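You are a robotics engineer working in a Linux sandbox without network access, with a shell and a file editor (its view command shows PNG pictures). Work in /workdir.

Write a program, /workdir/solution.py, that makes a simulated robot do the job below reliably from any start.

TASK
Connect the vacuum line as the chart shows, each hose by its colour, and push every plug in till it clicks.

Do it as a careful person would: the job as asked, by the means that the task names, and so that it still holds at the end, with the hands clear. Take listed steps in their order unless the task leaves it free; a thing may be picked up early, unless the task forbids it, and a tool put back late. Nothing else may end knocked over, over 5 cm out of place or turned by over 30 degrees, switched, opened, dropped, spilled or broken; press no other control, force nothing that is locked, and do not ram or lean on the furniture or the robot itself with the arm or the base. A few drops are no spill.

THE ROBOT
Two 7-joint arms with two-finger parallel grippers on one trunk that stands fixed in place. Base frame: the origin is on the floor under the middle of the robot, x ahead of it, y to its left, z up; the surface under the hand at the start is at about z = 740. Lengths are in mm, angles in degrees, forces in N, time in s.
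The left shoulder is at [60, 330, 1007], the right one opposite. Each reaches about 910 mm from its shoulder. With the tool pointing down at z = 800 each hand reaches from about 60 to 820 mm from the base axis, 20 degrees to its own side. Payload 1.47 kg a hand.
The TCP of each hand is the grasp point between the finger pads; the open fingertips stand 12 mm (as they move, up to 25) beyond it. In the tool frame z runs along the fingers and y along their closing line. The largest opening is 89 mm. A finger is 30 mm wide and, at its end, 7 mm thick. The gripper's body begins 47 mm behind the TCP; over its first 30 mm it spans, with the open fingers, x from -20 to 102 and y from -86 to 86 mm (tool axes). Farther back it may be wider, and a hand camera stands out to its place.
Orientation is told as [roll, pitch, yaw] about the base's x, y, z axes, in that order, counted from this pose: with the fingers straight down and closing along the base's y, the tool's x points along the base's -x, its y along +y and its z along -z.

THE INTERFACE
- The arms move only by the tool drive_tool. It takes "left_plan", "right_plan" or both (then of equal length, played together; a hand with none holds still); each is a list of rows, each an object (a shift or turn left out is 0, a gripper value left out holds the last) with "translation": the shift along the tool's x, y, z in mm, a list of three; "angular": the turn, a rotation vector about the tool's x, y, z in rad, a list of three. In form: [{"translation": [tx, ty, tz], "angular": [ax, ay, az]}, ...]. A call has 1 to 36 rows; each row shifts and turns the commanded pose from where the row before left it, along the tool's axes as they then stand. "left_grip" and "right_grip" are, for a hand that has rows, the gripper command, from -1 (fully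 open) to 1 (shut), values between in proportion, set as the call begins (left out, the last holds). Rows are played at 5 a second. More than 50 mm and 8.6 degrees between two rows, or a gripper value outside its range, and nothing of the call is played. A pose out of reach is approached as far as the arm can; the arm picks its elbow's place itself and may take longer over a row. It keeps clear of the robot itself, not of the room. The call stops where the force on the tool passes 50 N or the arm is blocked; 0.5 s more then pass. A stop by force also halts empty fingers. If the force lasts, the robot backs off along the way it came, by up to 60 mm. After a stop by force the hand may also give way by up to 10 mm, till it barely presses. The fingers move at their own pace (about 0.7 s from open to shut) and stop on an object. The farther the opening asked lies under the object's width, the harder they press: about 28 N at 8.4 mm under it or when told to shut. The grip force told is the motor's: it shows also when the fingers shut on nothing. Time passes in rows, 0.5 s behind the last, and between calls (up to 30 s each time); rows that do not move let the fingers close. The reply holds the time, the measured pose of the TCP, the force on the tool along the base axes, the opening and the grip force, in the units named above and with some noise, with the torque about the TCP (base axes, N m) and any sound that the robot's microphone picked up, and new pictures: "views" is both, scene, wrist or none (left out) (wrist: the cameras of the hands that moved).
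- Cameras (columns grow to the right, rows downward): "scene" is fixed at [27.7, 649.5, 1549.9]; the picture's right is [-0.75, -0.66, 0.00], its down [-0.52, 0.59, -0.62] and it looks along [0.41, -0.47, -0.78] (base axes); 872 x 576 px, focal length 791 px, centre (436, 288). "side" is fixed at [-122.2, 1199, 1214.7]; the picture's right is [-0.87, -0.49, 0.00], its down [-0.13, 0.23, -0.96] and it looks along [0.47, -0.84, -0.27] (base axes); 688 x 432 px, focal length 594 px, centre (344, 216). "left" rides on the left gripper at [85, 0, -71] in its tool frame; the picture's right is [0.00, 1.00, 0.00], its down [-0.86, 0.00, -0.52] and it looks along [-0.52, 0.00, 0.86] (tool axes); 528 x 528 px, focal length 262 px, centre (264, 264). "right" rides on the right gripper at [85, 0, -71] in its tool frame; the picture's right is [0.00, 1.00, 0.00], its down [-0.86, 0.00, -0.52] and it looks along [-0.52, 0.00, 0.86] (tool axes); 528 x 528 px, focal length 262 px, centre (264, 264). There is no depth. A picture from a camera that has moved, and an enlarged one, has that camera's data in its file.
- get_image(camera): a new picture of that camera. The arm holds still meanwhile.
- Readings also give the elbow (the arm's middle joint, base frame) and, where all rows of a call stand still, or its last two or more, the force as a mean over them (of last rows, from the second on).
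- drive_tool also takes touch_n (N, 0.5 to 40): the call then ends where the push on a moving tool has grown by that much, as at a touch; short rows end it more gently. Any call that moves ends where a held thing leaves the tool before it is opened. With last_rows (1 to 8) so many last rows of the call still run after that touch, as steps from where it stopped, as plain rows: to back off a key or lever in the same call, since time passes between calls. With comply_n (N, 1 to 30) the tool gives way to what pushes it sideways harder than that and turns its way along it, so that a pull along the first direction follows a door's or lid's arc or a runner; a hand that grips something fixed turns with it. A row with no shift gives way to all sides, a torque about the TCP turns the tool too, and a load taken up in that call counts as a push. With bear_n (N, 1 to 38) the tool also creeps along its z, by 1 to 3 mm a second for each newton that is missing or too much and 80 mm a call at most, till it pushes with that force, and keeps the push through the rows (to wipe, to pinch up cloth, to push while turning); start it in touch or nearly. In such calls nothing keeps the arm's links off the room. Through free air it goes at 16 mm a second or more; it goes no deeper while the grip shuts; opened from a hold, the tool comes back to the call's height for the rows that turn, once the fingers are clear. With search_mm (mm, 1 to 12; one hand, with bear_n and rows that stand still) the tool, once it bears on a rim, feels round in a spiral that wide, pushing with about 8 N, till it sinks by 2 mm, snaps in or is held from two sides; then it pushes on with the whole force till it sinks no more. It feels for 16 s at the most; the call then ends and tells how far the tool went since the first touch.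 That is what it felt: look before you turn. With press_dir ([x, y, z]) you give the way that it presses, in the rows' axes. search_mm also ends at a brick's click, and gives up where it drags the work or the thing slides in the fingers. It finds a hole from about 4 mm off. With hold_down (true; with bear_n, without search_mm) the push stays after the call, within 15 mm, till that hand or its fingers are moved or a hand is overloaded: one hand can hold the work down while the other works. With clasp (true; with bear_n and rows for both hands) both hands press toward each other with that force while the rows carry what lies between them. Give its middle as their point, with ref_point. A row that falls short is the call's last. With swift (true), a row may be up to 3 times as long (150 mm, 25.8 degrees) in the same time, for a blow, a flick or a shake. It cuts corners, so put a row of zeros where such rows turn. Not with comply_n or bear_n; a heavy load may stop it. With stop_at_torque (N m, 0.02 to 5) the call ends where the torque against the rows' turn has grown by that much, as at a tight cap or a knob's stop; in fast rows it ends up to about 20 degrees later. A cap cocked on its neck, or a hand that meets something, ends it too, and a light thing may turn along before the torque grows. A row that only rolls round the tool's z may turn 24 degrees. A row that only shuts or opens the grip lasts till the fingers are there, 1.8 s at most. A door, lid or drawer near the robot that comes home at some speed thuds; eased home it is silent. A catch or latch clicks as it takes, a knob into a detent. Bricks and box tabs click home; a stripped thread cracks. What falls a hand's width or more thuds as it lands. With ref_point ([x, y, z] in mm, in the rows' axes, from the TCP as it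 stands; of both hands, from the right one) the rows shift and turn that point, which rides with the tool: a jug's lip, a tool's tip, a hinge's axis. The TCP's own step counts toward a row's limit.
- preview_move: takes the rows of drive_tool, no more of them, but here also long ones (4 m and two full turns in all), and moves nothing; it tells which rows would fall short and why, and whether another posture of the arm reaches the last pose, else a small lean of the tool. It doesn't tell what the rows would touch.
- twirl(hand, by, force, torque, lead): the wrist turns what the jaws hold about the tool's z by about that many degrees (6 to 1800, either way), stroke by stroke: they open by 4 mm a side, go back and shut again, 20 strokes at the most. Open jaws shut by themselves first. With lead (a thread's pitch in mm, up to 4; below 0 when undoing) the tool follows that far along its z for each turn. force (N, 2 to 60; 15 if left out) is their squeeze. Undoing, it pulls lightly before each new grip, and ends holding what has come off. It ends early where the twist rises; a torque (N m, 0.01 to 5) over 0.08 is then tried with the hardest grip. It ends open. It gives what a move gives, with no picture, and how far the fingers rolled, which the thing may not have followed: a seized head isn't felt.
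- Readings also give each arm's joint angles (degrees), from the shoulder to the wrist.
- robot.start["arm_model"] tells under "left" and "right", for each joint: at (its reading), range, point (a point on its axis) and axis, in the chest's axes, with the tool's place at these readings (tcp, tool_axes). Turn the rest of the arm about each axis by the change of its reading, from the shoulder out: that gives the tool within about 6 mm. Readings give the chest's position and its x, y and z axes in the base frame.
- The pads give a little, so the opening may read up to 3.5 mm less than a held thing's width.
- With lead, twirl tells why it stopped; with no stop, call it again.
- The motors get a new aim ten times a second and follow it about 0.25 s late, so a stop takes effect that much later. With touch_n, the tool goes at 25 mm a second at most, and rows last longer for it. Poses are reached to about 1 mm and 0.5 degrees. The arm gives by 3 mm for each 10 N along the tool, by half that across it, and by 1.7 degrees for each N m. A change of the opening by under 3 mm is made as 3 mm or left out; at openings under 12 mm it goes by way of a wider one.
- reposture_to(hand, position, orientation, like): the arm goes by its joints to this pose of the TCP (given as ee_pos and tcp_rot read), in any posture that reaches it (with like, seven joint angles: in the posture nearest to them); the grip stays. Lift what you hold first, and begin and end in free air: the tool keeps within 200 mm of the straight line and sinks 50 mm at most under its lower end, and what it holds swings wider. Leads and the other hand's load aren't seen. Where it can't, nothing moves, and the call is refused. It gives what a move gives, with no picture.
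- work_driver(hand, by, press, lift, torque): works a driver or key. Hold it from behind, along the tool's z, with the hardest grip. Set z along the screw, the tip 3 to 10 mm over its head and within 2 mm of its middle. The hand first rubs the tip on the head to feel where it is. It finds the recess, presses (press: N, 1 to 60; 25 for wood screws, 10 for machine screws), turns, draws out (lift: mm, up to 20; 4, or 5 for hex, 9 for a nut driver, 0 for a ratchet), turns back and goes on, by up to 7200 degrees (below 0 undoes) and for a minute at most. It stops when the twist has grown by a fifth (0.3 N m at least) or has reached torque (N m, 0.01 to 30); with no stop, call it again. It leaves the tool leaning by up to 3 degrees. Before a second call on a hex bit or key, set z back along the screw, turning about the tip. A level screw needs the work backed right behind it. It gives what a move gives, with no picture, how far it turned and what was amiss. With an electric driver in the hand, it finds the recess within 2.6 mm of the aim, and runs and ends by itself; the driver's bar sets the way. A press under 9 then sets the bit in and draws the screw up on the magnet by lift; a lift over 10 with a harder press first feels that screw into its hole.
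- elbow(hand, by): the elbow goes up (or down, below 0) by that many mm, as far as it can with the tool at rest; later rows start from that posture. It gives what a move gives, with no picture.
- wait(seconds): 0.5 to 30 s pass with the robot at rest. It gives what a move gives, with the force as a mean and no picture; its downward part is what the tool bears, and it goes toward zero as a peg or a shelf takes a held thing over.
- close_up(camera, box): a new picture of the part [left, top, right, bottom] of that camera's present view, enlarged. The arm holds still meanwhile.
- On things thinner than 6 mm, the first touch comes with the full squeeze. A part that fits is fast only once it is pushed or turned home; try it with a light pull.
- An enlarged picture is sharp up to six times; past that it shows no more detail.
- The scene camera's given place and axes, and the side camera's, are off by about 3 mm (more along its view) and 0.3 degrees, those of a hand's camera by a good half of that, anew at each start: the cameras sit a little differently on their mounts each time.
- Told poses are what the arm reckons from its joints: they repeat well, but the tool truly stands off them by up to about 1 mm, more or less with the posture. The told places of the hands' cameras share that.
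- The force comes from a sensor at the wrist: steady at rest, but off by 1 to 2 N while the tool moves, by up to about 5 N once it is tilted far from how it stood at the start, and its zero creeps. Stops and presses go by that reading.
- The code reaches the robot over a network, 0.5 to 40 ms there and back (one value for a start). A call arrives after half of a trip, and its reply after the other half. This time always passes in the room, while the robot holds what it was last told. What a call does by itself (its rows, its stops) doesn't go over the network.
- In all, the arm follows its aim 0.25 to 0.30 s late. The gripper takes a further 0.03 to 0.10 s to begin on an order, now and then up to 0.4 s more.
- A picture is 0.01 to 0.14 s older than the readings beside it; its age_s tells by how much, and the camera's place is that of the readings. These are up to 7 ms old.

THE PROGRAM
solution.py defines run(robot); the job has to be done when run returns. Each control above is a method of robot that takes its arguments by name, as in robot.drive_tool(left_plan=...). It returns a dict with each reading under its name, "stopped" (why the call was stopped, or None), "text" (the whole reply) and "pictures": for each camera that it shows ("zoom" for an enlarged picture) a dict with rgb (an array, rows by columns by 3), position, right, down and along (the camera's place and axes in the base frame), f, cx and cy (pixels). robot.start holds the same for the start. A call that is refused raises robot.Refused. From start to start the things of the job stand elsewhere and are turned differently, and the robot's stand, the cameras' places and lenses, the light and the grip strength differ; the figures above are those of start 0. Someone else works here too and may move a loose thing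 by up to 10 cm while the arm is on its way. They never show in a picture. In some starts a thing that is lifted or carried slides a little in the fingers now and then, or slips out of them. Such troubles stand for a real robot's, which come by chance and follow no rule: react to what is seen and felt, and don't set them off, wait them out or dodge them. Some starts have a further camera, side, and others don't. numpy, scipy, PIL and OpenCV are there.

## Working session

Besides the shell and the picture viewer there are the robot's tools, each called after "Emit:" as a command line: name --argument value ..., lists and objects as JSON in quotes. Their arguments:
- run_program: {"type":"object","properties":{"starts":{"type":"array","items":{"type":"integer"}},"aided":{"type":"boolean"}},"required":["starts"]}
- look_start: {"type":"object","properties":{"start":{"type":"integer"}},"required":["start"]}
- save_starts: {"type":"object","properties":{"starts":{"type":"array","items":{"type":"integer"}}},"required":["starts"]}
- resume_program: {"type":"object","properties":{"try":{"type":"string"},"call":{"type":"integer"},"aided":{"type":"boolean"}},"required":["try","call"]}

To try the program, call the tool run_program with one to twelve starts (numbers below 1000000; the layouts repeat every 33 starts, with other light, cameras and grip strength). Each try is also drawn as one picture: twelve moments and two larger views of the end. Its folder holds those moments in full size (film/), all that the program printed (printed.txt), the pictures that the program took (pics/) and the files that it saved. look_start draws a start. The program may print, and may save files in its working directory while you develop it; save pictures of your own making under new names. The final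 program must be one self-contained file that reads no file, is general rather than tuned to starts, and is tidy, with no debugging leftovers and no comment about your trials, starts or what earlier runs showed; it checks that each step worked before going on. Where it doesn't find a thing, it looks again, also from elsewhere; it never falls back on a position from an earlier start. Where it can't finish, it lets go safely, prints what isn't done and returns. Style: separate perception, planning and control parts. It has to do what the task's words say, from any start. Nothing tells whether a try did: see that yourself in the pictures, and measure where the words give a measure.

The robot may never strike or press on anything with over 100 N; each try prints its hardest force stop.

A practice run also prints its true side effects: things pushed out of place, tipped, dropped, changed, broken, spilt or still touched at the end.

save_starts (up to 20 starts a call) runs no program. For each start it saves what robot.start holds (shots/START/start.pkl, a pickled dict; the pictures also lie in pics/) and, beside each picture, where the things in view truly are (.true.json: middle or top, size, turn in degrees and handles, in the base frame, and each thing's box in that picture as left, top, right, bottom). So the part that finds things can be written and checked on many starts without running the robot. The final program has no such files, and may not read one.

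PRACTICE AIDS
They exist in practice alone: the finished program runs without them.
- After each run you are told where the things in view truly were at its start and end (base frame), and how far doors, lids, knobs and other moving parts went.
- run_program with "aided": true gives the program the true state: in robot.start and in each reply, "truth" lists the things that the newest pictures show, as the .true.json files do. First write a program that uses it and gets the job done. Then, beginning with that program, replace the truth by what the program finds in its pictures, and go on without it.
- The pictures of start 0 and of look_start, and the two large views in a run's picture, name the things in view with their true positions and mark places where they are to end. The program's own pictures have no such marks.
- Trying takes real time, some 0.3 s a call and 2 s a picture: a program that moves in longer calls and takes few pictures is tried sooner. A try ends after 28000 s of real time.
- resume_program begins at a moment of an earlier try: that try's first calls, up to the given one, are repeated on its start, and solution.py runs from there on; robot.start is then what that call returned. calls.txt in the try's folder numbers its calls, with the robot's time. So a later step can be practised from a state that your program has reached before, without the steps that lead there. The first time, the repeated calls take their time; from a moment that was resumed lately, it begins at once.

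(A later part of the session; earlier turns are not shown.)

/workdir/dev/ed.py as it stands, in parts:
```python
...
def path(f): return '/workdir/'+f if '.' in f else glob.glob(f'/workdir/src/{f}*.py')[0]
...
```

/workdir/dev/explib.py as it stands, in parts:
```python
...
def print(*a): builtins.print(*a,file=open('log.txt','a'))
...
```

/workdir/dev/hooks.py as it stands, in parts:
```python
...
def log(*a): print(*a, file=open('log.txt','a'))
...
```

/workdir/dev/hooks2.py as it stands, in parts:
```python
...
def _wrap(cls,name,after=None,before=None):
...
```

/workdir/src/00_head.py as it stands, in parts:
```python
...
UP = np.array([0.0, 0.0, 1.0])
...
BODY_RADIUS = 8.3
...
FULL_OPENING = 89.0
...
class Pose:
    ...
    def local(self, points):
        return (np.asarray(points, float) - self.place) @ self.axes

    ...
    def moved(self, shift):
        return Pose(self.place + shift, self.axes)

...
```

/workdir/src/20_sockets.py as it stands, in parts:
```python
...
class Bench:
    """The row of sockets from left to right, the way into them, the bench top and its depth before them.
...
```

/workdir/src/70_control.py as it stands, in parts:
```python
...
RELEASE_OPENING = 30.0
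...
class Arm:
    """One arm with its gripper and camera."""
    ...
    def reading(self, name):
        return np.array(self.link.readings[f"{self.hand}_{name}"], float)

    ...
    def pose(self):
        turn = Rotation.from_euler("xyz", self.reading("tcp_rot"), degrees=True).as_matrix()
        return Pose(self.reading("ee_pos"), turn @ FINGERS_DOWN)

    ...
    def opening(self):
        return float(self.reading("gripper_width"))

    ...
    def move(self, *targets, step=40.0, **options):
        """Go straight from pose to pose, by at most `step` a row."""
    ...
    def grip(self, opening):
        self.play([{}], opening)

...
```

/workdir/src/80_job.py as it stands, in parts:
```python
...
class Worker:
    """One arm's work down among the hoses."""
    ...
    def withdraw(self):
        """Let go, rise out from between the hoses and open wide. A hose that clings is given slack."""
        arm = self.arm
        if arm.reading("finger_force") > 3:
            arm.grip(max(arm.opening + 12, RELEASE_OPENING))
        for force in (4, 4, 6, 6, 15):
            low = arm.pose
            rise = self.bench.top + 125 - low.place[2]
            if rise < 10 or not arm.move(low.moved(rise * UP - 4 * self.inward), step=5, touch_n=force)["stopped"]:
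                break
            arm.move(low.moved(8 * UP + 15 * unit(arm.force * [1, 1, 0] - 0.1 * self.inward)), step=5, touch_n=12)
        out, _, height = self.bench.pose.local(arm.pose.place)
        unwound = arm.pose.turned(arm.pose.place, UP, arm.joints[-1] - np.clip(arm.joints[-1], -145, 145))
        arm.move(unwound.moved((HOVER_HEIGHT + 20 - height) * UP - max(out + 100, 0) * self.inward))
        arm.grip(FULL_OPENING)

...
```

```bash
cd /workdir; cat src/30_plugs.py
```

```text
# ---- the loose plugs

LINE_STEP = 4.0         # between the points of a traced hose
CLEAR_PLUG = 0.95       # the score of a plug that shows beyond doubt


def classify(rgb, bench_colour):
    """The label of each pixel. Tints are taken against the bench's own, so light and shade drop out."""
    ratios = rgb / bench_colour
    light = ratios.mean(2)
    red, green, blue = np.moveaxis(ratios, 2, 0) / (light + 0.04)
    plain = (abs(blue - red) < 0.08) & (abs(green - red) < 0.06) & (light > 0.4)
    shade = light / ((smooth(light * plain, 10) + 0.01) / (smooth(plain, 10) + 0.01))
    greyness = np.clip(blue - red, 0, 0.25)
    tests = {RED: red - np.maximum(green, blue) > 0.25 + np.maximum(green - blue, 0),
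             BRASS: np.minimum(red, green) - blue > 0.25,
             BLUE: blue - np.maximum(red, green) > 0.45,
             GREEN: green - np.maximum(red, blue) > 0.13,
             BLACK: shade < 0.42 + 1.6 * greyness,
             WHITE: shade > 1.4 - 2.4 * greyness}
    labels = np.select(list(tests.values()), list(tests), BARE).astype(np.uint8)
    solid = sum(cv2.morphologyEx((labels == label).astype(np.uint8), cv2.MORPH_OPEN, np.ones((3, 3)))
                for label in range(UNSEEN))
    return labels[tuple(ndimage.distance_transform_edt(solid == 0, return_distances=False, return_indices=True))]


class Map:
    """One view redrawn from above and labelled, at a pixel per mm. Its places are in the bench's frame."""
    CORNER = np.array([-420, -620])
    SHAPE = (422, 1240)

    def __init__(self, view, bench):
        self.view, self.bench = view, bench
        self.eye = bench.pose.local(view.camera.place)
        self.places = np.moveaxis(np.indices(self.SHAPE), 0, 2) + self.CORNER
        points = bench.pose.apply(np.dstack([self.places, np.full(self.SHAPE, BODY_RADIUS)]))
        seen = view.shows(points) & (self.places[..., 0] < 0) & (self.places[..., 0] > -bench.depth)
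        sharp = smooth(view.rgb, max(0.3, 0.4 * view.focal / self.eye[2]))
        self.rgb = cv2.remap(sharp, view.project(points).astype(np.float32), None, cv2.INTER_LINEAR)
        open_bench = seen & (abs(self.places[..., 0] + 150) < 130)
        self.labels = np.full(self.SHAPE, UNSEEN, np.uint8)
        if open_bench.any():
            window = ndimage.find_objects(seen.astype(int))[0]
            self.labels[window] = classify(self.rgb[window], np.median(self.rgb[open_bench], 0))
            self.labels[~seen] = UNSEEN

    def at(self, image, places):
        """The values of a map-sized image at these places."""
        cells = np.clip(np.rint(places - self.CORNER).astype(int), 0, np.array(self.SHAPE) - 1)
        return image[cells[..., 0], cells[..., 1]]

    def lowered(self, place, height):
        """Where a thing shows that is at this height over the place."""
        return self.eye[:2] + (place - self.eye[:2]) * (self.eye[2] - BODY_RADIUS) / (self.eye[2] - height)

    def raised(self, mask, height):
        """Where the things in the mask stand if they are at this height over the bench."""
        scale = (self.eye[2] - height) / (self.eye[2] - BODY_RADIUS)
        row, column = (self.eye[:2] - self.CORNER) * (1 - scale)
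        shrink = np.array([[scale, 0, column], [0, scale, row]])
        return cv2.warpAffine(mask.astype(np.uint8), shrink, self.SHAPE[::-1]) > 0


def bench_depth(plans):
    """How far the bench top reaches from the panels: up to where most of a map's row gets darker."""
    light = np.hstack([plan.rgb.mean(2) for plan in plans])
    seen = np.hstack([plan.labels != UNSEEN for plan in plans])
    both = seen[:-6] & seen[6:]
    share = (both & (light[:-6] < 0.85 * light[6:])).sum(1) / (both.sum(1) + 50)
    return -(share.argmax() + 6.0 + Map.CORNER[0]) if share.max() > 0.3 else np.inf


def bare_spot(plan, near):
    """A place far from all hoses and close to `near`, above all in its distance from the panels."""
    bare = np.minimum(ndimage.distance_transform_edt(plan.labels == BARE), 70)
    away = np.linalg.norm((plan.places - near) * [4, 1], axis=2)
    return plan.places.reshape(-1, 2)[(bare - away / 8).argmax()]


def patch(along, across, step=3.0):
    """Points that cover a rectangle given by its two spans."""
    axes = [np.linspace(low, high, int((high - low) / step + 1.5)) for low, high in (along, across)]
    return np.stack(np.meshgrid(*axes), -1).reshape(-1, 2)


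def laid(points, places, yaws):
    """Flat points turned by each of the yaws and put at each of the places."""
    angles = np.radians(np.asarray(yaws, float))[..., None]
    turned = [points[:, 0] * np.cos(angles) - points[:, 1] * np.sin(angles),
              points[:, 0] * np.sin(angles) + points[:, 1] * np.cos(angles)]
    return np.stack(turned, -1) + np.asarray(places, float)[..., None, :]


@dataclass(eq=False)
class Plug:
    """A loose plug in the map that shows it: the place of its shoulder and the way it points."""
    plan: Map
    colour: int
    place: np.ndarray
    yaw: float
    score: float = 0.0

    def along(self, distance):
        """The places on its axis that lie this far ahead of the shoulder."""
        return self.place + np.multiply.outer(distance, heading(self.yaw)[:2])

    def is_in(self, socket):
        """Whether this is rather the sight of a plug that sticks in the socket."""
        rear = self.plan.lowered([-BODY_LENGTH - 4, self.plan.bench.row[socket]], SOCKET_HEIGHT)
        tail = self.along(-BODY_LENGTH - np.arange(0, 21, 5))
        return np.linalg.norm(tail - rear, axis=1).min() < 14 and abs(self.yaw) < 30


def plug_pattern(colour):
    """A plug seen from above: points about its body's middle, and what each label there says for a plug."""
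    end = BODY_LENGTH / 2
    parts = [(patch((1 - end, end - 1), (-7.5, 7.5)), {colour: 1.0, BARE: -1.5, BRASS: -0.5}),
             (patch((end + 3, end + PIN_LENGTH - 2), (-2, 2), 2), {BRASS: 0.35, BARE: -0.3, colour: -0.35}),
             (-patch((end + 3, end + BOOT_LENGTH - 1), (-2, 2), 2), {BLACK: 0.2, BARE: -0.3, BRASS: -0.3}),
             (-patch((end + BOOT_LENGTH + 3, end + BOOT_LENGTH + 20), (-1, 1), 2), {colour: 0.25, BARE: -0.2})]
    for side in (-1, 1):
        parts.append((patch((-end, end), (11, 15)) * [1, side], {colour: -0.4}))
        parts += [(patch((end + 3, end + 12), (6, 9)) * [way, side], {colour: -0.25}) for way in (-1, 1)]
    votes = [np.tile([vote.get(label, 0) / len(points) for label in range(UNSEEN + 1)], (len(points), 1))
             for points, vote in parts]
    return np.concatenate([points for points, _ in parts]), np.concatenate(votes)


def fit_plug(plan, colour, middle):
    """The plug of this colour that best fits the map near `middle`. In doubt, it points toward the panels."""
    points, votes = plug_pattern(colour)
    yaw = 0.0
    for reach, step, turn, turn_step in ((12, 3, 180, 10), (3, 1, 8, 2), (1, 0.5, 2, 1)):
        places = middle + patch((-reach, reach), (-reach, reach), step)
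        yaws = yaw + np.arange(-turn, turn + 0.1, turn_step)
        scores = votes[np.arange(len(points)), plan.at(plan.labels, laid(points, places[:, None], yaws))].sum(-1)
        merits = scores + 0.08 * np.cos(np.radians(yaws - yaw))
        best = np.argwhere(merits >= merits.max() - 0.02) if step < 3 else np.argwhere(merits == merits.max())[:1]
        middle, yaw = places[best[:, 0]].mean(0), yaws[best[:, 1]].mean()
    return Plug(plan, colour, middle + BODY_LENGTH / 2 * heading(yaw)[:2], wrap(yaw), scores.max())


def hidden_plugs(plan, colour):
    """Where a hose of this colour runs in between the devices, its plug is supposed to lie just beyond."""
    places, yaws = patch((-3, -3), plan.bench.row[[-1, 0]] + [-120, 120], 2), np.arange(-64, 65, 4)

    def share(span, aside, *labels):
        return plan.at(np.isin(plan.labels, labels), laid(patch(span, (aside, aside)), places[:, None], yaws)).mean(-1)

    shares = share((-6, 0), 0, colour, BLACK) * share((-70, 0), 0, colour) - share((-70, 0), 13, colour)
    return [Plug(plan, colour, places[place] + BODY_LENGTH * heading(yaws[yaw])[:2], yaws[yaw], shares[place, yaw] / 2)
            for place, yaw in np.argwhere(shares > 0.7)]


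def find_plugs(plan, colour):
    """The loose plugs of one colour in a map, the clearest first."""
    own = plan.labels == colour
    bulk = smooth(own, 6) - smooth(own, 20)
    peaks = np.argwhere((bulk > 0.25) & (bulk == ndimage.maximum_filter(bulk, 19)))
    peaks = peaks[np.argsort(-bulk[tuple(peaks.T)])][:12]
    plugs = [fit_plug(plan, colour, peak + Map.CORNER) for peak in peaks]
    return distinct([plug for plug in plugs if plug.score > 0.55] + hidden_plugs(plan, colour))


def distinct(plugs):
    """Of sightings at one place, only the clearest."""
    kept = []
    for plug in sorted(plugs, key=lambda plug: -plug.score):
        middle = plug.along(-BODY_LENGTH / 2)
        if all(np.linalg.norm(other.along(np.linspace(-BODY_LENGTH - 10, 10, 12)) - middle, axis=1).min() > 13
               for other in kept):
            kept.append(plug)
    return kept


def trace_hose(plug, length=160.0):
    """The middle line of a plug and its hose as far as it shows: points from the shoulder backward."""
    plan = plug.plan
    support = smooth((plan.labels == plug.colour) * 1.0 - (plan.labels == BARE), 1.5)
    turns = np.arange(-12.0, 13.0, 3.0)
    lines = plug.along(-np.arange(LINE_STEP / 2, BODY_LENGTH + BOOT_LENGTH, LINE_STEP))[None]
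    known = lines.shape[1]
    yaws, scores = np.array([plug.yaw + 180]), np.zeros(1)
    for _ in range(int(length / LINE_STEP)):
        yaws = np.add.outer(yaws, turns).ravel()
        lines = lines.repeat(len(turns), 0)
        ends = laid(np.array([[LINE_STEP, 0]]), lines[:, -1], yaws)
        scores = np.subtract.outer(scores, (turns / 20) ** 2).ravel() + plan.at(support, ends[:, 0])
        order = np.argsort(-scores)
        states = np.column_stack([ends[:, 0] // 1.5, yaws // 3])[order]
        kept = order[np.sort(np.unique(states, axis=0, return_index=True)[1])[:200]]
        lines, yaws, scores = np.hstack([lines, ends])[kept], yaws[kept], scores[kept]
    return lines[0, :known + np.cumsum(np.r_[0, plan.at(support, lines[0, known:]) - 0.15]).argmax()]


def free_room(plug, line, raised_colours):
    """For each place of the plug's map, the way to the nearest thing other than this plug and its hose.

    It is negative inside a thing. Hoses of the raised colours hang from a socket, so they may
    be anywhere along the line of sight up to the socket's height.
    """
    plan = plug.plan

    def near(points, radius):
        cells = np.rint(points - Map.CORNER).astype(np.int32)[:, ::-1]
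        return cv2.polylines(np.zeros(Map.SHAPE, np.uint8), [cells], False, 1, int(2 * radius)) > 0

    labels = plan.labels.copy()
    body = near(plug.along([-3, 3 - BODY_LENGTH]), BODY_RADIUS + 6)
    labels[(labels == plug.colour) & (body | near(line, HOSE_RADIUS + 4))] = BARE
    labels[(labels == BLACK) & near(plug.along([-BODY_LENGTH, -BODY_LENGTH - BOOT_LENGTH]), 9)] = BARE
    labels[(labels == BRASS) & near(plug.along([0, PIN_LENGTH]), PIN_RADIUS + 4)] = BARE
    _, blobs, stats, _ = cv2.connectedComponentsWithStats((labels != BARE).astype(np.uint8))
    taken = (labels != BARE) & (stats[blobs, cv2.CC_STAT_AREA] > 70)
    hanging = taken & np.isin(labels, raised_colours)
    for height, reach in ((19, 200), (30, 150), (SOCKET_HEIGHT, 110)):
        taken |= plan.raised(hanging, height) & (plan.places[..., 0] > -reach)
    outside, inside = (cv2.distanceTransform(mask.astype(np.uint8), cv2.DIST_L2, 5) for mask in (~taken, taken))
    return outside - inside
```

```bash
cd /workdir; grep -h -o "SETBACK.*" runs/01[789]*/log.txt runs/02*/log.txt | cut -c1-70 | sed 's/[0-9#]//g' | sort | uniq -c | sort -rn | head -20; grep -h "^STEP" runs/01[789]*/log.txt runs/02*/log.txt | python3 -c "
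import sys,re,numpy as np
y=[int(re.search(r'\] (-?\d+) ->',l).group(1)) for l in sys.stdin]
print(len(y),np.histogram(np.abs(y),[0,30,45,60,75,90,120,181]))"
```

```text
     13 SETBACK the fingers did not get down to the bench
     10 SETBACK the fingers' way down is barred
      9 SETBACK no plug shows in the socket
      6 SETBACK no plug shows between the fingers
      3 SETBACK the fingers did not slide along to the plug
      3 SETBACK no hand reaches the plug
      1 SETBACK the plug was caught or lost on the way
      1 SETBACK the plug did not click
      1 SETBACK the fingers did not get round the plug
      1 SETBACK the fingers closed on something elseTraceback (most recent call last):
  File "<string>", line 3, in <module>
    y=[int(re.search(r'\] (-?\d+) ->',l).group(1)) for l in sys.stdin]
           ^^^^^^^^^^^^^^^^^^^^^^^^^^^^^^^^^^^
AttributeError: 'NoneType' object has no attribute 'group'
```

```bash
cd /workdir; cat dev/hooks.py dev/hooks2.py | cut -c1-220; cut -c1-300 dev/resume2.py; cut -c1-200 dev/K.py | head -5; cat dev/mkres2.py; cat src/50_kinematics.py
```

```text
# ---------------- development hooks (not part of the final program)
import pickle as _pickle, time as _time, inspect as _inspect
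np.set_printoptions(precision=1, suppress=True, linewidth=220)
_T0=_time.time(); META=[]; NCALL=[0]
def log(*a): print(*a, file=open('log.txt','a'))
_call=Link.call
def _logged(self, control, **kw):
    who='/'.join(f.function for f in _inspect.stack(0)[1:7][::-1] if f.function not in ('play','move','look','look_at','zoom','look_closely','grip','_w','<listcomp>','<genexpr>','<dictcomp>'))[-40:]
    try: r=_call(self, control, **kw)
    except self.robot.Refused as e:
        log('   REFUSED',who.split('/')[-2],kw.get('hand'),np.round(kw.get('position',0)),np.round(kw.get('like',0)),str(e)[:300]); raise
    NCALL[0]+=1
    R=self.readings
    if control in('get_image','close_up'):
        h=kw['camera']
        META.append(dict(n=NCALL[0],who=who,kw=kw,truth=r.get('truth'),time=R['time'],note=dict(NOTE),**{k:R.get(f'{h}_{k}') for k in('ee_pos','tcp_rot','gripper_width')}))
        _pickle.dump(META,open('meta.pkl','wb'))
        log(f'   #{NCALL[0]} pic{len(META)-1}',h,who)
    else:
        h=kw.get('hand') or ('left' if 'left_plan' in kw else 'right')
        ex=[l[:150] for l in r['text'].split('\n') if not l.startswith(('left_','right_','chest','time','left joints','right joints'))]
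        log(f'   #{NCALL[0]} t={R["time"]}',control[:3],h[0],who.split('/')[-1],np.array(R[h+'_ee_pos']),np.array(R[h+'_tcp_rot']),'F',np.array(R[h+'_wrist_force']),'w',R[h+'_gripper_width'],R[h+'_finger_force'],'q',np.r
    return r
Link.call=_logged
NOTE={}
# step-level logging
def _tp(truth):
    out=[]
    for t in truth or []:
        if 'plug' in t['name']:
            y=wrap(t['yaw']+90); y=y if abs(y)<100 else wrap(y+180)
            out.append((COLOURS.index(t['name'].split()[0]),np.array(t['centre'])+12*heading(y),y,t['tilt']))
    return out
def _near(link,c,p):
    l=[x for x in _tp(link.readings.get('truth')) if x[0]==c]
    return min(l,key=lambda x:np.linalg.norm(x[1]-p)) if l else None
def _wrap(cls,name,after=None,before=None):
    f=getattr(cls,name)
    def _w(*a,**k):
        if before: before(*a,**k)
        try: r=f(*a,**k)
        except Setback as e:
            if name in('connect','press_again'): log('SETBACK',e)
            raise
        if after: after(r,*a,**k)
        return r
    setattr(cls,name,_w)
def _bench(r,j,*a):
    b=j.bench; NOTE['bench']=(b.rings.copy(),b.yaw,b.top,b.depth)
    for h,x in j.arms.items(): NOTE['off_'+h]=x.camera_offset
    t=_tp(j.link.robot.start.get('truth'))
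    log('BENCH',b.pose.place,round(b.yaw,1),b.depth,'true top',t and np.median([x[1][2] for x in t])-8.3,[x.camera_offset for x in j.arms.values()])
_wrap(Job,'survey',_bench); _wrap(Job,'measure_bench',_bench)
_wrap(Job,'read_wiring',lambda r,j:log('WIRING',j.wiring==(0,0,1,3,1,2,3,4,2,4),'pics',sum('read_wiring' in m['who'] for m in META)))
def _seats(j): NOTE.update(seated={k:j.bench.rings[k].copy() for k in j.seated})
_wrap(Job,'find_loose_plugs',lambda r,j:log('LOOSE',len(r),'of',10-len(j.seated),'min score',round(min([p.score for p in r],default=0),2)),_seats)
def _st(j,s):
    NOTE.update(colour=s.plug.colour,socket=s.socket,step=NOTE.get('step',-1)+1,plug=(s.plug.place,s.plug.yaw)); log(f'STEP {NOTE["step"]} #{NCALL[0]}',COLOURS[s.plug.colour],s.plug.place.round(),round(s.plug.yaw),'->',s
_wrap(Job,'connect',lambda r,j,s:_seats(j),_st)
_wrap(Job,'press_again',None,lambda j,s:(NOTE.update(colour=j.wiring[s],socket=s),log(f'STEP x #{NCALL[0]} again{s}')))
_wrap(Job,'hover',lambda r,*a:log('ROUTE',r[0].arm.hand,r[1]))
def _ld(r,j,arm,plug):
    p=j.bench.point(r.plug.place); q=_near(j.link,plug.colour,p); h=r.push_hold()
    log('SEEN',round(r.plug.score,2),q and ((p-q[1])@frame(q[2]),round(r.plug.yaw+j.bench.yaw-q[2]),q[3]),'hold',h and (h.back,round(float(h.room),1),h.leans[0]))
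_wrap(Job,'look_down',_ld)
_wrap(Access,'best_pull',lambda r,*a:log('PULL',r and (r[0].back,r[0].place.round(),round(r[0].yaw),round(float(r[0].room),1),r[1].round())))
_wrap(Access,'tight_hold',lambda r,a,w:log('TIGHT',r and (r.back,((r.landing.place-r.place)@frame(r.yaw)[:2,:2]).round(),round(float(r.room),1),r.leans[0],a.way_out(r))))
_wrap(Worker,'choose_roll',lambda r,w,*a:w.roll and log('ROLL',w.roll))
_FS=[0]
_fpp=fit_plug_pose
def fit_plug_pose(*a,**k):
    r=_fpp(*a,**k); _FS[0]=r[1]; return r
def _ch(r,w):
    arm=w.arm; ex=Pose(*NOTE['held']); q=_near(arm.link,NOTE['colour'],arm.pose.place); P=arm.pose@w.held
    pitch=np.degrees(np.arcsin(P.axes[2,0])); d=ex.local(w.held.place)
    e=q and np.r_[-P.local(q[1]),pitch-q[3]+90]
    odd=_FS[0]<0.45 or abs(d).max()>3.5 or abs(pitch)>6 or (q and abs(e).max()>4.5)
    log('HELD' if odd else '   held',round(_FS[0],2),d,round(pitch),'err',e)
_wrap(Worker,'look_between_fingers',_ch,lambda w:NOTE.update(held=(w.held.place,w.held.axes)))
_fr=find_ring
def find_ring(v,g,y):
    r=_fr(v,g,y); log('RING none' if r is None else f'   ring {(r-g)@frame(y)}'); return r
_wrap(Worker,'press_home',lambda r,w,s,c:log('PUSH',r,((w.arm.pose@w.held).place-w.bench.rings[s])@frame(w.bench.yaw)))
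_wrap(Worker,'grip_in_socket',None,lambda w,s,gap,lean:log('REGRIP',round(gap,1)))
_wrap(Job,'gap_at',lambda r,j,arm,s:log('INSPECT' if (s in j.seated)!=(r is not None and r<3.5) else '   gap',s,r and round(r,1),round(_FS[0],2)))
_jr=Job.run
def _jrun(j):
    try: _jr(j)
    except Exception:
        import traceback; log(traceback.format_exc()); raise
Job.run=_jrun
_run=run
def run(robot):
    try: _run(robot)
    except Exception:
        import traceback; log(traceback.format_exc()); print(traceback.format_exc()[-600:])
    import resource; log('END real',round(_time.time()-_T0),'MB',resource.getrusage(0).ru_maxrss//1000)

_ji=Job.__init__
def _init(j,robot):
    for k,v in _K.items(): robot.start.setdefault(k,v)
    _ji(j,robot)
    T=np.array([[688,364],[701,253],[706,207],[718,106],[732,-4],[737,-50],[743,-95],[748,-141],[761.5,-251],[777,-380]],float)
    j.bench=Bench(np.c_[T,np.full(10,775.2)]+12*heading(6.82),6.82,735.7); j.bench.depth=302; j.seated=set(range(10))-{8}; j.wiring=(0,0,1,3,1,2,3,4,2,4)
    for a in j.arms.values():
        o=camera_offset([a.lens],a.pose,a.opening); log('OFF',o)
        if o is not None: a.camera_offset=o
    _bench(None,j)
Job.__init__=_init
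Job.survey=Job.read_wiring=Job.measure_bench=lambda *a:None
_K={'arm_model': {'left': {'at': [-44.36, -18.0, 30.89, 115.76, 9.23, 79.96, 163.77], 'range': [[-175.0, 175.0], [-116.0, 118.0], [-175.0, 175.0], [-3.0, 181.0], [-175.0, 175.0], [-95.0, 178.0], [-175
from lib import *
# state for resuming 028_start376120 (hook-less run)
d='/workdir/runs/028_start376120/'
calls=[l.split() for l in open(d+'calls.txt')]
pc=[int(l[0]) for l in calls if l[3] in('get_image','close_up')]
F=sorted((f for f in glob.glob(d+'pics/*.png') if not os.path.basename(f).startswith('000_')),key=lambda f:int(os.path.basename(f).split('_')[0]))
m=dict(zip(pc,F))
s=pickle.load(open('/workdir/shots/0/start.pkl','rb'))
T0=Pose(np.array(s['left_ee_pos'],float),Rotation.from_euler('xyz',s['left_tcp_rot'],degrees=True).as_matrix()@FINGERS_DOWN)
T=np.array([[688,364],[701,253],[706,207],[718,106],[732,-4],[737,-50],[743,-95],[748,-141],[761.5,-251],[777,-380]],float)
yaw=6.82; rings=np.c_[T,np.full(10,775.2)]+12*heading(yaw); b=Bench(rings,yaw,735.7)
b.depth=bench_depth([Map(View(load(m[n])),b) for n in (18,19)])
if __name__=='__main__':
    print(b.depth,b.row)
    W=(0,0,1,3,1,2,3,4,2,4); seated=set(range(10))-{8}
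    plan=Map(View(load(m[304])),b); P=[p for p in find_plugs(plan,GREEN) if not p.is_in(5)]
    a=Access(P[0],W,seated); r=a.best_pull(62,20,lambda p:0,lambda:0); print(P[0].place,P[0].yaw,r)
# ======================================================================================
# Planning
# ======================================================================================

BEST_HOLD = 22.0        # how far behind its shoulder a plug is best held for the push
LAST_HOLD = 30.0        # and how far at the most
HOSE_HOLD = 62.0        # and where its bare hose is held
ENOUGH_ROOM = 3.5       # around the fingers where they close
ELBOW_ROOM = 80.0       # how far beyond the ends of the socket row an elbow is free to go
HOVER_HEIGHT = 220.0    # of the TCP over the bench: clear of all the devices
CARRY_HEIGHT = 54.0     # of a held plug's underside: over the plugs that are in
LEANS = (8, 13, 18, 23, 28)     # of the fingers toward the panels
ROLLS = (0, -8, 8, -16, 16)     # of the tool about a plug's pin


# ---- the arms

class Kinematics:
    """One arm's geometry, from the model that the robot tells."""
    SHOULDER, ELBOW, WRIST = 0, 3, 5

    def __init__(self, model, chest):
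        self.rest = np.array(model["at"], float)
        self.low, self.high = np.array(model["range"], float).T
        self.points = chest.apply(model["point"])
        self.axes = np.array(model["axis"], float) @ chest.axes.T
        self.tool = chest @ Pose(np.array(model["tcp"], float), np.array(model["tool_axes"], float).T)
        self.shoulder, elbow, wrist = self.points[[self.SHOULDER, self.ELBOW, self.WRIST]]
        self.sense = np.sign(self.axes[self.SHOULDER, 2])   # one arm is the mirror image of the other
        self.length = np.linalg.norm(elbow - self.shoulder) + np.linalg.norm(wrist - elbow)
        self.wrist_in_tool = self.tool.local(wrist)

    def forward(self, joints):
        """The tool's pose, and the place and the axis of each joint."""
        turns = Rotation.from_rotvec(self.axes * np.radians(joints - self.rest)[:, None]).as_matrix()
        part, places, axes = Pose(np.zeros(3), np.eye(3)), [], []
        for turn, point, axis in zip(turns, self.points, self.axes):
            places.append(part.apply(point))
            axes.append(part.axes @ axis)
            part = part @ Pose(point - turn @ point, turn)
        return part @ self.tool, np.array(places), np.array(axes)

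    def elbow(self, joints):
        return self.forward(joints)[1][self.ELBOW]

    def spare_reach(self, tool):
        """How much farther the arm could stretch at this pose of the tool."""
        shoulder = tool.local(self.shoulder)
        across = np.hypot(*shoulder[:2]) - np.hypot(*self.wrist_in_tool[:2])
        return self.length - np.hypot(across, shoulder[2] - self.wrist_in_tool[2])

    def spare_turn(self, postures):
        """How near any joint comes to an end of its range."""
        return np.minimum(postures - self.low, self.high - postures).min()

    def bearing(self, place):
        """The yaw at which a place lies from the shoulder."""
        return yaw_of(place - self.shoulder)

    def solve(self, tool, swing=0.0):
        """The posture for a pose of the tool with the elbow up and swung this far to the left; or None."""
        def residuals(joints):
            pose, places, _ = self.forward(joints)
            left = (places[self.ELBOW] - self.shoulder) @ heading(self.bearing(places[self.WRIST]) + 90)
            return np.r_[pose.place - tool.place, 200 * (pose.axes - tool.axes).ravel(), 0.1 * (left - swing)]

        bearing, twist, facing = self.sense * np.array([self.bearing(tool.place), np.clip(swing, -70, 70),
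                                                        yaw_of(tool.axes[:, 0])])
        guess = [bearing + twist, 0.25 * abs(swing), -twist, 100, 0, 80, bearing - facing]
        fit = least_squares(residuals, guess, max_nfev=60)
        joints = wrap(fit.x)
        if abs(joints[2]) > 110:    # the shoulder gives the same posture when it is turned over
            joints[:3] = wrap(joints[:3] * [1, -1, 1] + [180, 0, 180])
        return joints if np.linalg.norm(fit.fun) < 2 and self.spare_turn(joints) > 3 else None

    def follow(self, joints, targets):
        """The postures on the straight ways from pose to pose: the arm turns its joints as little as can be."""
        postures = [joints]
        for target, steps in product(targets, range(6, 0, -1)):
            tool, places, axes = self.forward(postures[-1])
            way = np.r_[target.place - tool.place, Rotation.from_matrix(target.axes @ tool.axes.T).as_rotvec()]
            jacobian = np.hstack([np.cross(axes, tool.place - places), axes]).T
            postures.append(postures[-1] + np.degrees(np.linalg.pinv(jacobian) @ way) / steps)
        return np.array(postures)
```

```bash
cd /workdir; cat dev/ed.py
python3 - <<'E'
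p='src/80_job.py'; s=open(p).read()
old='''        """Let go, rise out from between the hoses and open wide. A hose that clings is given slack."""
        arm = self.arm
        if arm.reading("finger_force") > 3:
            arm.grip(max(arm.opening + 12, RELEASE_OPENING))
'''
new='''        """Let go, rise out from between the hoses and open wide.

        A bent hose may spring crosswise between the fingers and cling there. So, where there
        is room, they open wide just over the bench; and a hose that still clings is given slack.
        """
        arm = self.arm
        if arm.reading("finger_force") > 3:
            arm.grip(max(arm.opening + 12, RELEASE_OPENING))
        if (self.bench.pose.local(arm.pose.place)[[0, 2]] < [-130, 50]).all():
            arm.move(arm.pose.moved(2 * BODY_RADIUS * UP), step=5, touch_n=4)
            arm.grip(FULL_OPENING)
'''
assert old in s; open(p,'w').write(s.replace(old,new))
E
cat > dev/snap.py <<'E'

def _snap(w,tag):
    r=w.arm.link.robot.close_up(camera='scene',box=[380,120,872,520]); w.arm.link.robot.get_image(camera=w.arm.hand)
    log('SNAP',tag,[(t['name'],t['centre'],t.get('yaw')) for t in r.get('truth') or [] if 'green' in t['name']])
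_wrap(Worker,'drag',lambda r,w,*a:_snap(w,'opened'))
_g=Arm.grip
def _grip(a,o):
    if o==FULL_OPENING: _snap(Worker(a,Bench(np.zeros((2,3)),0,0),()),'before')
    _g(a,o)
    if o==FULL_OPENING: _snap(Worker(a,Bench(np.zeros((2,3)),0,0),()),'after')
Arm.grip=_grip
MOST_STEPS=5
E
dev/build.sh dev/hooks.py dev/hooks2.py dev/K.py dev/resume2.py dev/snap.py
```

```text
import glob
def path(f): return '/workdir/'+f if '.' in f else glob.glob(f'/workdir/src/{f}*.py')[0]
def sub(f,a,b):
    f=path(f); s=open(f).read(); assert s.count(a)>=1,(f,a); open(f,'w').write(s.replace(a,b,1))
def between(f,a,b,new):
    """replace from the start of a up to (not including) b; b=None: to the end"""
    f=path(f); s=open(f).read(); i=s.index(a); j=len(s) if b is None else s.index(b,i); open(f,'w').write(s[:i]+new+s[j:])
```

Emit:
resume_program --try "028_start376120" --call 299 --aided true

```text
start 376120: the program ran to its end; ended at 590 s after 75 calls; force stops 0; side effects: none; picture: runs/030_start376120/film.png
truly, at the start (base frame, mm): black hose middle [456.0, 269.0, 739.0]; black hose plug middle [536.0, 375.0, 744.0], turned -63.0 degrees; black hose plug middle [589.0, 272.0, 744.0], turned -63.0 degrees; white hose middle [528.0, 28.0, 739.0]; white hose plug middle [638.0, 97.0, 744.0], turned -81.0 degrees; white hose plug middle [655.0, -18.0, 744.0], turned -81.0 degrees; red hose middle [594.0, -178.0, 739.0]; red hose plug middle [675.0, -72.0, 744.0], turned -64.0 degrees; red hose plug middle [726.0, -176.0, 744.0], turned -63.0 degrees; green hose middle [489.0, -128.0, 741.0]; green hose plug middle [580.0, -37.0, 744.0], turned -75.0 degrees; green hose plug middle [629.0, -161.0, 744.0], turned -82.0 degrees; blue hose middle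 [587.0, -349.0, 739.0]; blue hose plug middle [716.0, -321.0, 744.0], turned -104.0 degrees; blue hose plug middle [689.0, -434.0, 744.0], turned -104.0 degrees
truly, at the end (base frame, mm): black hose middle [578.0, 296.0, 756.0]; black hose plug middle [688.0, 364.0, 775.0], turned -83.0 degrees; black hose plug middle [701.0, 253.0, 775.0], turned -83.0 degrees; white hose middle [610.0, 93.0, 757.0]; white hose plug middle [706.0, 207.0, 775.0], turned -83.0 degrees; white hose plug middle [732.0, -4.0, 775.0], turned -83.0 degrees; red hose middle [620.0, -8.0, 760.0]; red hose plug middle [718.0, 106.0, 775.0], turned -83.0 degrees; red hose plug middle [743.0, -95.0, 775.0], turned -84.0 degrees; green hose middle [641.0, -168.0, 757.0]; green hose plug middle [737.0, -50.0, 775.0], turned -83.0 degrees; green hose plug middle [761.0, -251.0, 775.0], turned -83.0 degrees; blue hose middle [658.0, -273.0, 756.0]; blue hose plug middle [748.0, -141.0, 775.0], turned -83.0 degrees; blue hose plug middle [777.0, -380.0, 775.0], turned -83.0 degrees
```

```bash
cd /workdir; cut -c1-200 runs/030_start376120/log.txt | sed -n 18,70p; cat > dev/snapm.py <<'E'
import sys,glob,os,json
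from PIL import Image
d=glob.glob('/workdir/runs/'+sys.argv[1]+'*')[0]+'/pics/'
F=sorted(glob.glob(d+'*.png'),key=lambda f:int(os.path.basename(f).split('_')[0]))
S=[i for i,f in enumerate(F) if 'zoom' in f and Image.open(f).size[0]!=Image.open(f).size[1]]
a=int(sys.argv[2]) if len(sys.argv)>2 else 0
S=S[a:a+5]
W=380
im=Image.new('RGB',(W*len(S),W+260))
for k,i in enumerate(S):
    for y,f in((0,F[i]),(260,F[i+1])):
        p=Image.open(f).convert('RGB'); p.thumbnail((W,W)); im.paste(p,(k*W,y))
im.save('/workdir/view/m.png')
E
python3 dev/snapm.py 030
```

```text
   #9 pic5 right connect/pull_free/look_down
SEEN 1.34 (array([ 3.9, -0.6, -3. ]), -7, 73) hold None
PULL (102.0, array([-160.,  -83.]), 18, 5.0, array([-83., -28.]))
   #10 t=509.4 rep r reposture [ 632.4 -463.8 1025.8] [  0.2   0.1 -25.3] F [ 0.6 -0.4 -0.5] w 88.9 0.0 q [ -14   23    2   78    0   80 -168] e [ 217 -369 1257]
   #11 t=511.4 rep l reposture [ 596.  -110.   954.9] [ 0.1 -9.9 25.2] F [-0.1  0.1  0.1] w 88.9 0.0 q [  42   47    2   51  -11   78 -110] e [ 246  162 1168]
ROUTE left 8
   #12 t=513.6 dri l descend [ 592.8 -107.4  873.1] [ 0.  -8.3 25.4] F [ 0.  -0.2  0. ] w 14.0 0.2 q [  40   48    3   64  -10   66 -109] e [ 251  166 1166]
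   #13 t=518.4 dri l descend [ 593.5 -109.6  768.6] [-0.2 -7.8 25.4] F [-0.1  0.  -0.3] w 14.0 0.1 q [  40   56    3   67  -12   55 -107] e [ 267  155 1129]
   #14 t=520.3 dri l touch_down [ 592.3 -109.9  762.4] [ 0.  -8.2 25.4] F [-0.1  0.   0.3] w 14.0 0.1 q [  40   56    3   67  -12   54 -106] e [ 267  153 1127] stopped in row 7 (left hand): the force 
   #15 t=521.3 dri l _grip [ 592.3 -109.8  762.3] [ 0.  -8.2 25.4] F [-0.1  0.1 -0.1] w 4.7 28.1 q [  40   56    3   67  -12   54 -106] e [ 267  153 1127]
   #16 t=525.9 dri l drag [ 513.7 -146.9  764.8] [ 0.  -8.2 25.3] F [ 0.7  0.2 -0.3] w 4.7 27.5 q [ 46  49   4  79 -14  50 -98] e [ 235  143 1158]
   #17 t=527.0 dri l _grip [ 513.7 -146.9  764.8] [ 0.  -8.2 25.3] F [ 0.1  0.  -0.2] w 44.9 0.1 q [ 46  49   4  79 -14  50 -98] e [ 235  143 1158]
SNAP opened [('green hose', [562.0, -82.0, 756.0], None), ('green hose plug', [737.0, -50.0, 775.0], -83.0), ('green hose plug', [592.0, -180.0, 747.0], -110.0)]
   #18 t=528.5 dri l withdraw [ 514.  -146.8  781.4] [ 0.  -8.2 25.3] F [ 0.2  0.1 -0.5] w 44.9 0.1 q [ 46  48   4  79 -14  52 -98] e [ 233  147 1166]
SNAP before [('green hose', [562.0, -83.0, 763.0], None), ('green hose plug', [737.0, -50.0, 775.0], -83.0), ('green hose plug', [588.0, -178.0, 750.0], -103.0)]
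   #19 t=529.8 dri l _grip [ 514.  -146.8  781.2] [ 0.  -8.2 25.3] F [ 0.   0.1 -0.2] w 88.5 0.1 q [ 46  48   4  79 -14  52 -98] e [ 233  147 1166]
SNAP after [('green hose', [566.0, -76.0, 748.0], None), ('green hose plug', [737.0, -50.0, 775.0], -83.0), ('green hose plug', [592.0, -188.0, 744.0], -122.0)]
   #20 t=533.7 dri l withdraw [ 509.7 -147.7  861.4] [ 0.  -8.2 25.3] F [-0.1  0.1 -0.2] w 88.5 0.1 q [ 46  41   5  77 -13  61 -99] e [ 219  162 1194]
   #21 t=535.6 dri l withdraw [ 510.3 -147.1  974.9] [ 0.  -8.2 25.3] F [ 0.  -0.1  0. ] w 88.5 0.1 q [  45   37    7   64  -12   77 -102] e [ 210  170 1208]
SNAP before [('green hose', [566.0, -76.0, 748.0], None), ('green hose plug', [737.0, -50.0, 775.0], -83.0), ('green hose plug', [592.0, -188.0, 744.0], -122.0)]
   #22 t=537.3 dri l _grip [ 510.2 -147.2  976.2] [ 0.  -8.2 25.3] F [-0.2  0.   0.3] w 88.5 0.0 q [  45   37    7   64  -12   77 -102] e [ 210  170 1208]
SNAP after [('green hose', [566.0, -76.0, 748.0], None), ('green hose plug', [737.0, -50.0, 775.0], -83.0), ('green hose plug', [592.0, -188.0, 744.0], -122.0)]
   #23 t=539.3 rep l reposture [ 553.2  202.7 1025.5] [-0.3  0.1  6.9] F [-0.1 -0.2  0.1] w 88.5 0.1 q [  14    6    1  100    0   74 -159] e [ 140  310 1293]
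   #24 t=540.7 rep r reposture [ 607.7 -253.9 1025.6] [ 0.  -0.2 -4.1] F [ 0.4 -1.1 -0.4] w 88.9 0.0 q [   6   15    2   89    0   76 -168] e [ 184 -314 1277]
   #25 pic6 left _jrun/run/find_loose_plugs/overview
   #26 pic7 right _jrun/run/find_loose_plugs/overview
LOOSE 1 of 1 min score 1.77
STEP 1 #26 green [-162. -169.] -39 -> 8 
   #27 t=544.2 rep r reposture [ 627.4 -208.7  956.2] [  0.    0.1 -32.6] F [ 1.1 -0.7 -0.2] w 88.9 0.0 q [ -41   55   85   86  -55   88 -104] e [ 278 -450 1171]
ROUTE right 8
   #28 pic8 right run/connect/look_down
SEEN 1.8 (array([0.9, 1.2, 0. ]), 0, 90) hold (22.0, 28.0, 8)
   #29 t=545.9 dri r descend [ 582.1 -180.   872. ] [  0.1  -8.  -32. ] F [ 0.6 -0.4  0.1] w 28.9 0.1 q [-46  54  83 109 -66  73 -90] e [ 265 -469 1173]
   #30 t=550.6 dri r descend [ 581.2 -180.4  769.6] [  0.1  -8.  -32. ] F [ 0.4 -0.2  0.3] w 28.9 0.0 q [-42  61  71 111 -76  64 -85] e [ 290 -469 1136]
   #31 t=552.6 dri r touch_down [ 582.4 -179.7  762.6] [ -0.4  -8.  -31.9] F [ 0.6 -0.7  0. ] w 28.9 0.0 q [-41  61  70 110 -76  64 -85] e [ 293 -465 1133] stopped in row 7 (right hand): the force on 
   #32 t=553.6 dri r _grip [ 582.5 -179.6  762.8] [ -0.4  -8.  -31.9] F [0.7 0.  0.3] w 16.8 27.8 q [-41  61  70 110 -76  64 -85] e [ 293 -465 1133]
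   #33 pic9 right connect/plug_in/look_between_fingers
   held 0.64 [-0.5  0.2 -0.2] -1 err [-0.   0.8  0.  -0.9]
   #34 t=556.1 dri r plug_in [ 573.6 -174.9  765.8] [ -0.4  -8.  -31.9] F [ 0.6 -0.6 -0.4] w 16.8 27.7 q [-41  60  71 112 -75  64 -84] e [ 291 -465 1138]
   #35 t=558.9 dri r plug_in [ 573.5 -174.7  816.2] [ -0.4  -8.  -32. ] F [ 0.4 -0.7 -0.1] w 16.8 28.0 q [-44  56  76 112 -69  68 -87] e [ 276 -465 1161]
   #36 t=566.3 dri r plug_in [ 720.6 -255.9  816.5] [ 0.2 -9.3  6.6] F [-0.1 -0.1  0. ] w 16.4 28.3 q [ -38   69   73   82  -72   69 -147] e [ 311 -463 1096]
   #37 t=568.0 dri r plug_in [ 720.3 -254.8  786.7] [-0.2 -9.   7.1] F [ 0.4 -0.6 -0.2] w 16.4 27.9 q [ -38   72   72   82  -74   68 -147] e [ 316 -464 1081]
   #38 pic10 right insert/aim/look_between_fingers
   held 0.73 [ 0.7 -0.4  0. ] 1 err [ 1.1  0.5  0.3 -0.3]
   ring [-0.1  0.7  0.3]
   #39 t=570.5 dri r aim [ 726.1 -255.3  794.3] [ 0.2 -7.9  6.5] F [ 0.3 -0.3 -0.3] w 16.4 28.5 q [ -36   72   72   78  -73   70 -148] e [ 319 -456 1081]
   #40 t=572.9 dri r insert [ 737.2 -253.   794. ] [-0.2 -8.3  7. ] F [ 0.6 -0.2 -0.3] w 16.4 27.6 q [ -34   73   71   75  -73   70 -149] e [ 325 -446 1077] stopped in row 8 (right hand): the force on
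   #41 t=573.9 dri r press [ 741.1 -252.7  794.1] [-0.2 -8.1  7. ] F [-4.9 -1.2  1.8] w 16.4 27.9 q [ -32   73   71   73  -72   70 -150] e [ 327 -441 1075]
   #42 t=574.9 dri r press [ 743.2 -252.4  794.3] [-0.3 -7.8  7. ] F [-13.3  -3.    3.7] w 16.4 27.7 q [ -32   73   71   72  -72   71 -151] e [ 329 -437 1074]
   #43 t=575.9 dri r press [ 743.9 -252.3  794.7] [-0.1 -7.8  7.1] F [-17.1  -3.5   2.4] w 16.4 27.5 q [ -32   74   71   72  -72   71 -151] e [ 330 -437 1073]
   #44 t=576.7 dri r press [ 747.6 -252.1  794.2] [-0.1 -8.2  7.3] F [-13.9  -1.9   0.9] w 16.4 27.1 q [ -31   74   71   71  -72   71 -152] e [ 331 -436 1072] heard: snap
   #45 t=577.6 dri r press [ 748.6 -251.6  794.5] [-0.5 -8.   7. ] F [-23.7  -3.9   3.6] w 16.4 27.9 q [ -30   74   70   70  -72   71 -151] e [ 332 -432 1072]
   #46 t=578.6 dri r press [ 748.6 -251.6  794.6] [-0.5 -7.9  7. ] F [ 0.8 -0.3 -0.1] w 16.4 27.5 q [ -30   74   70   70  -72   71 -151] e [ 332 -432 1073]
```

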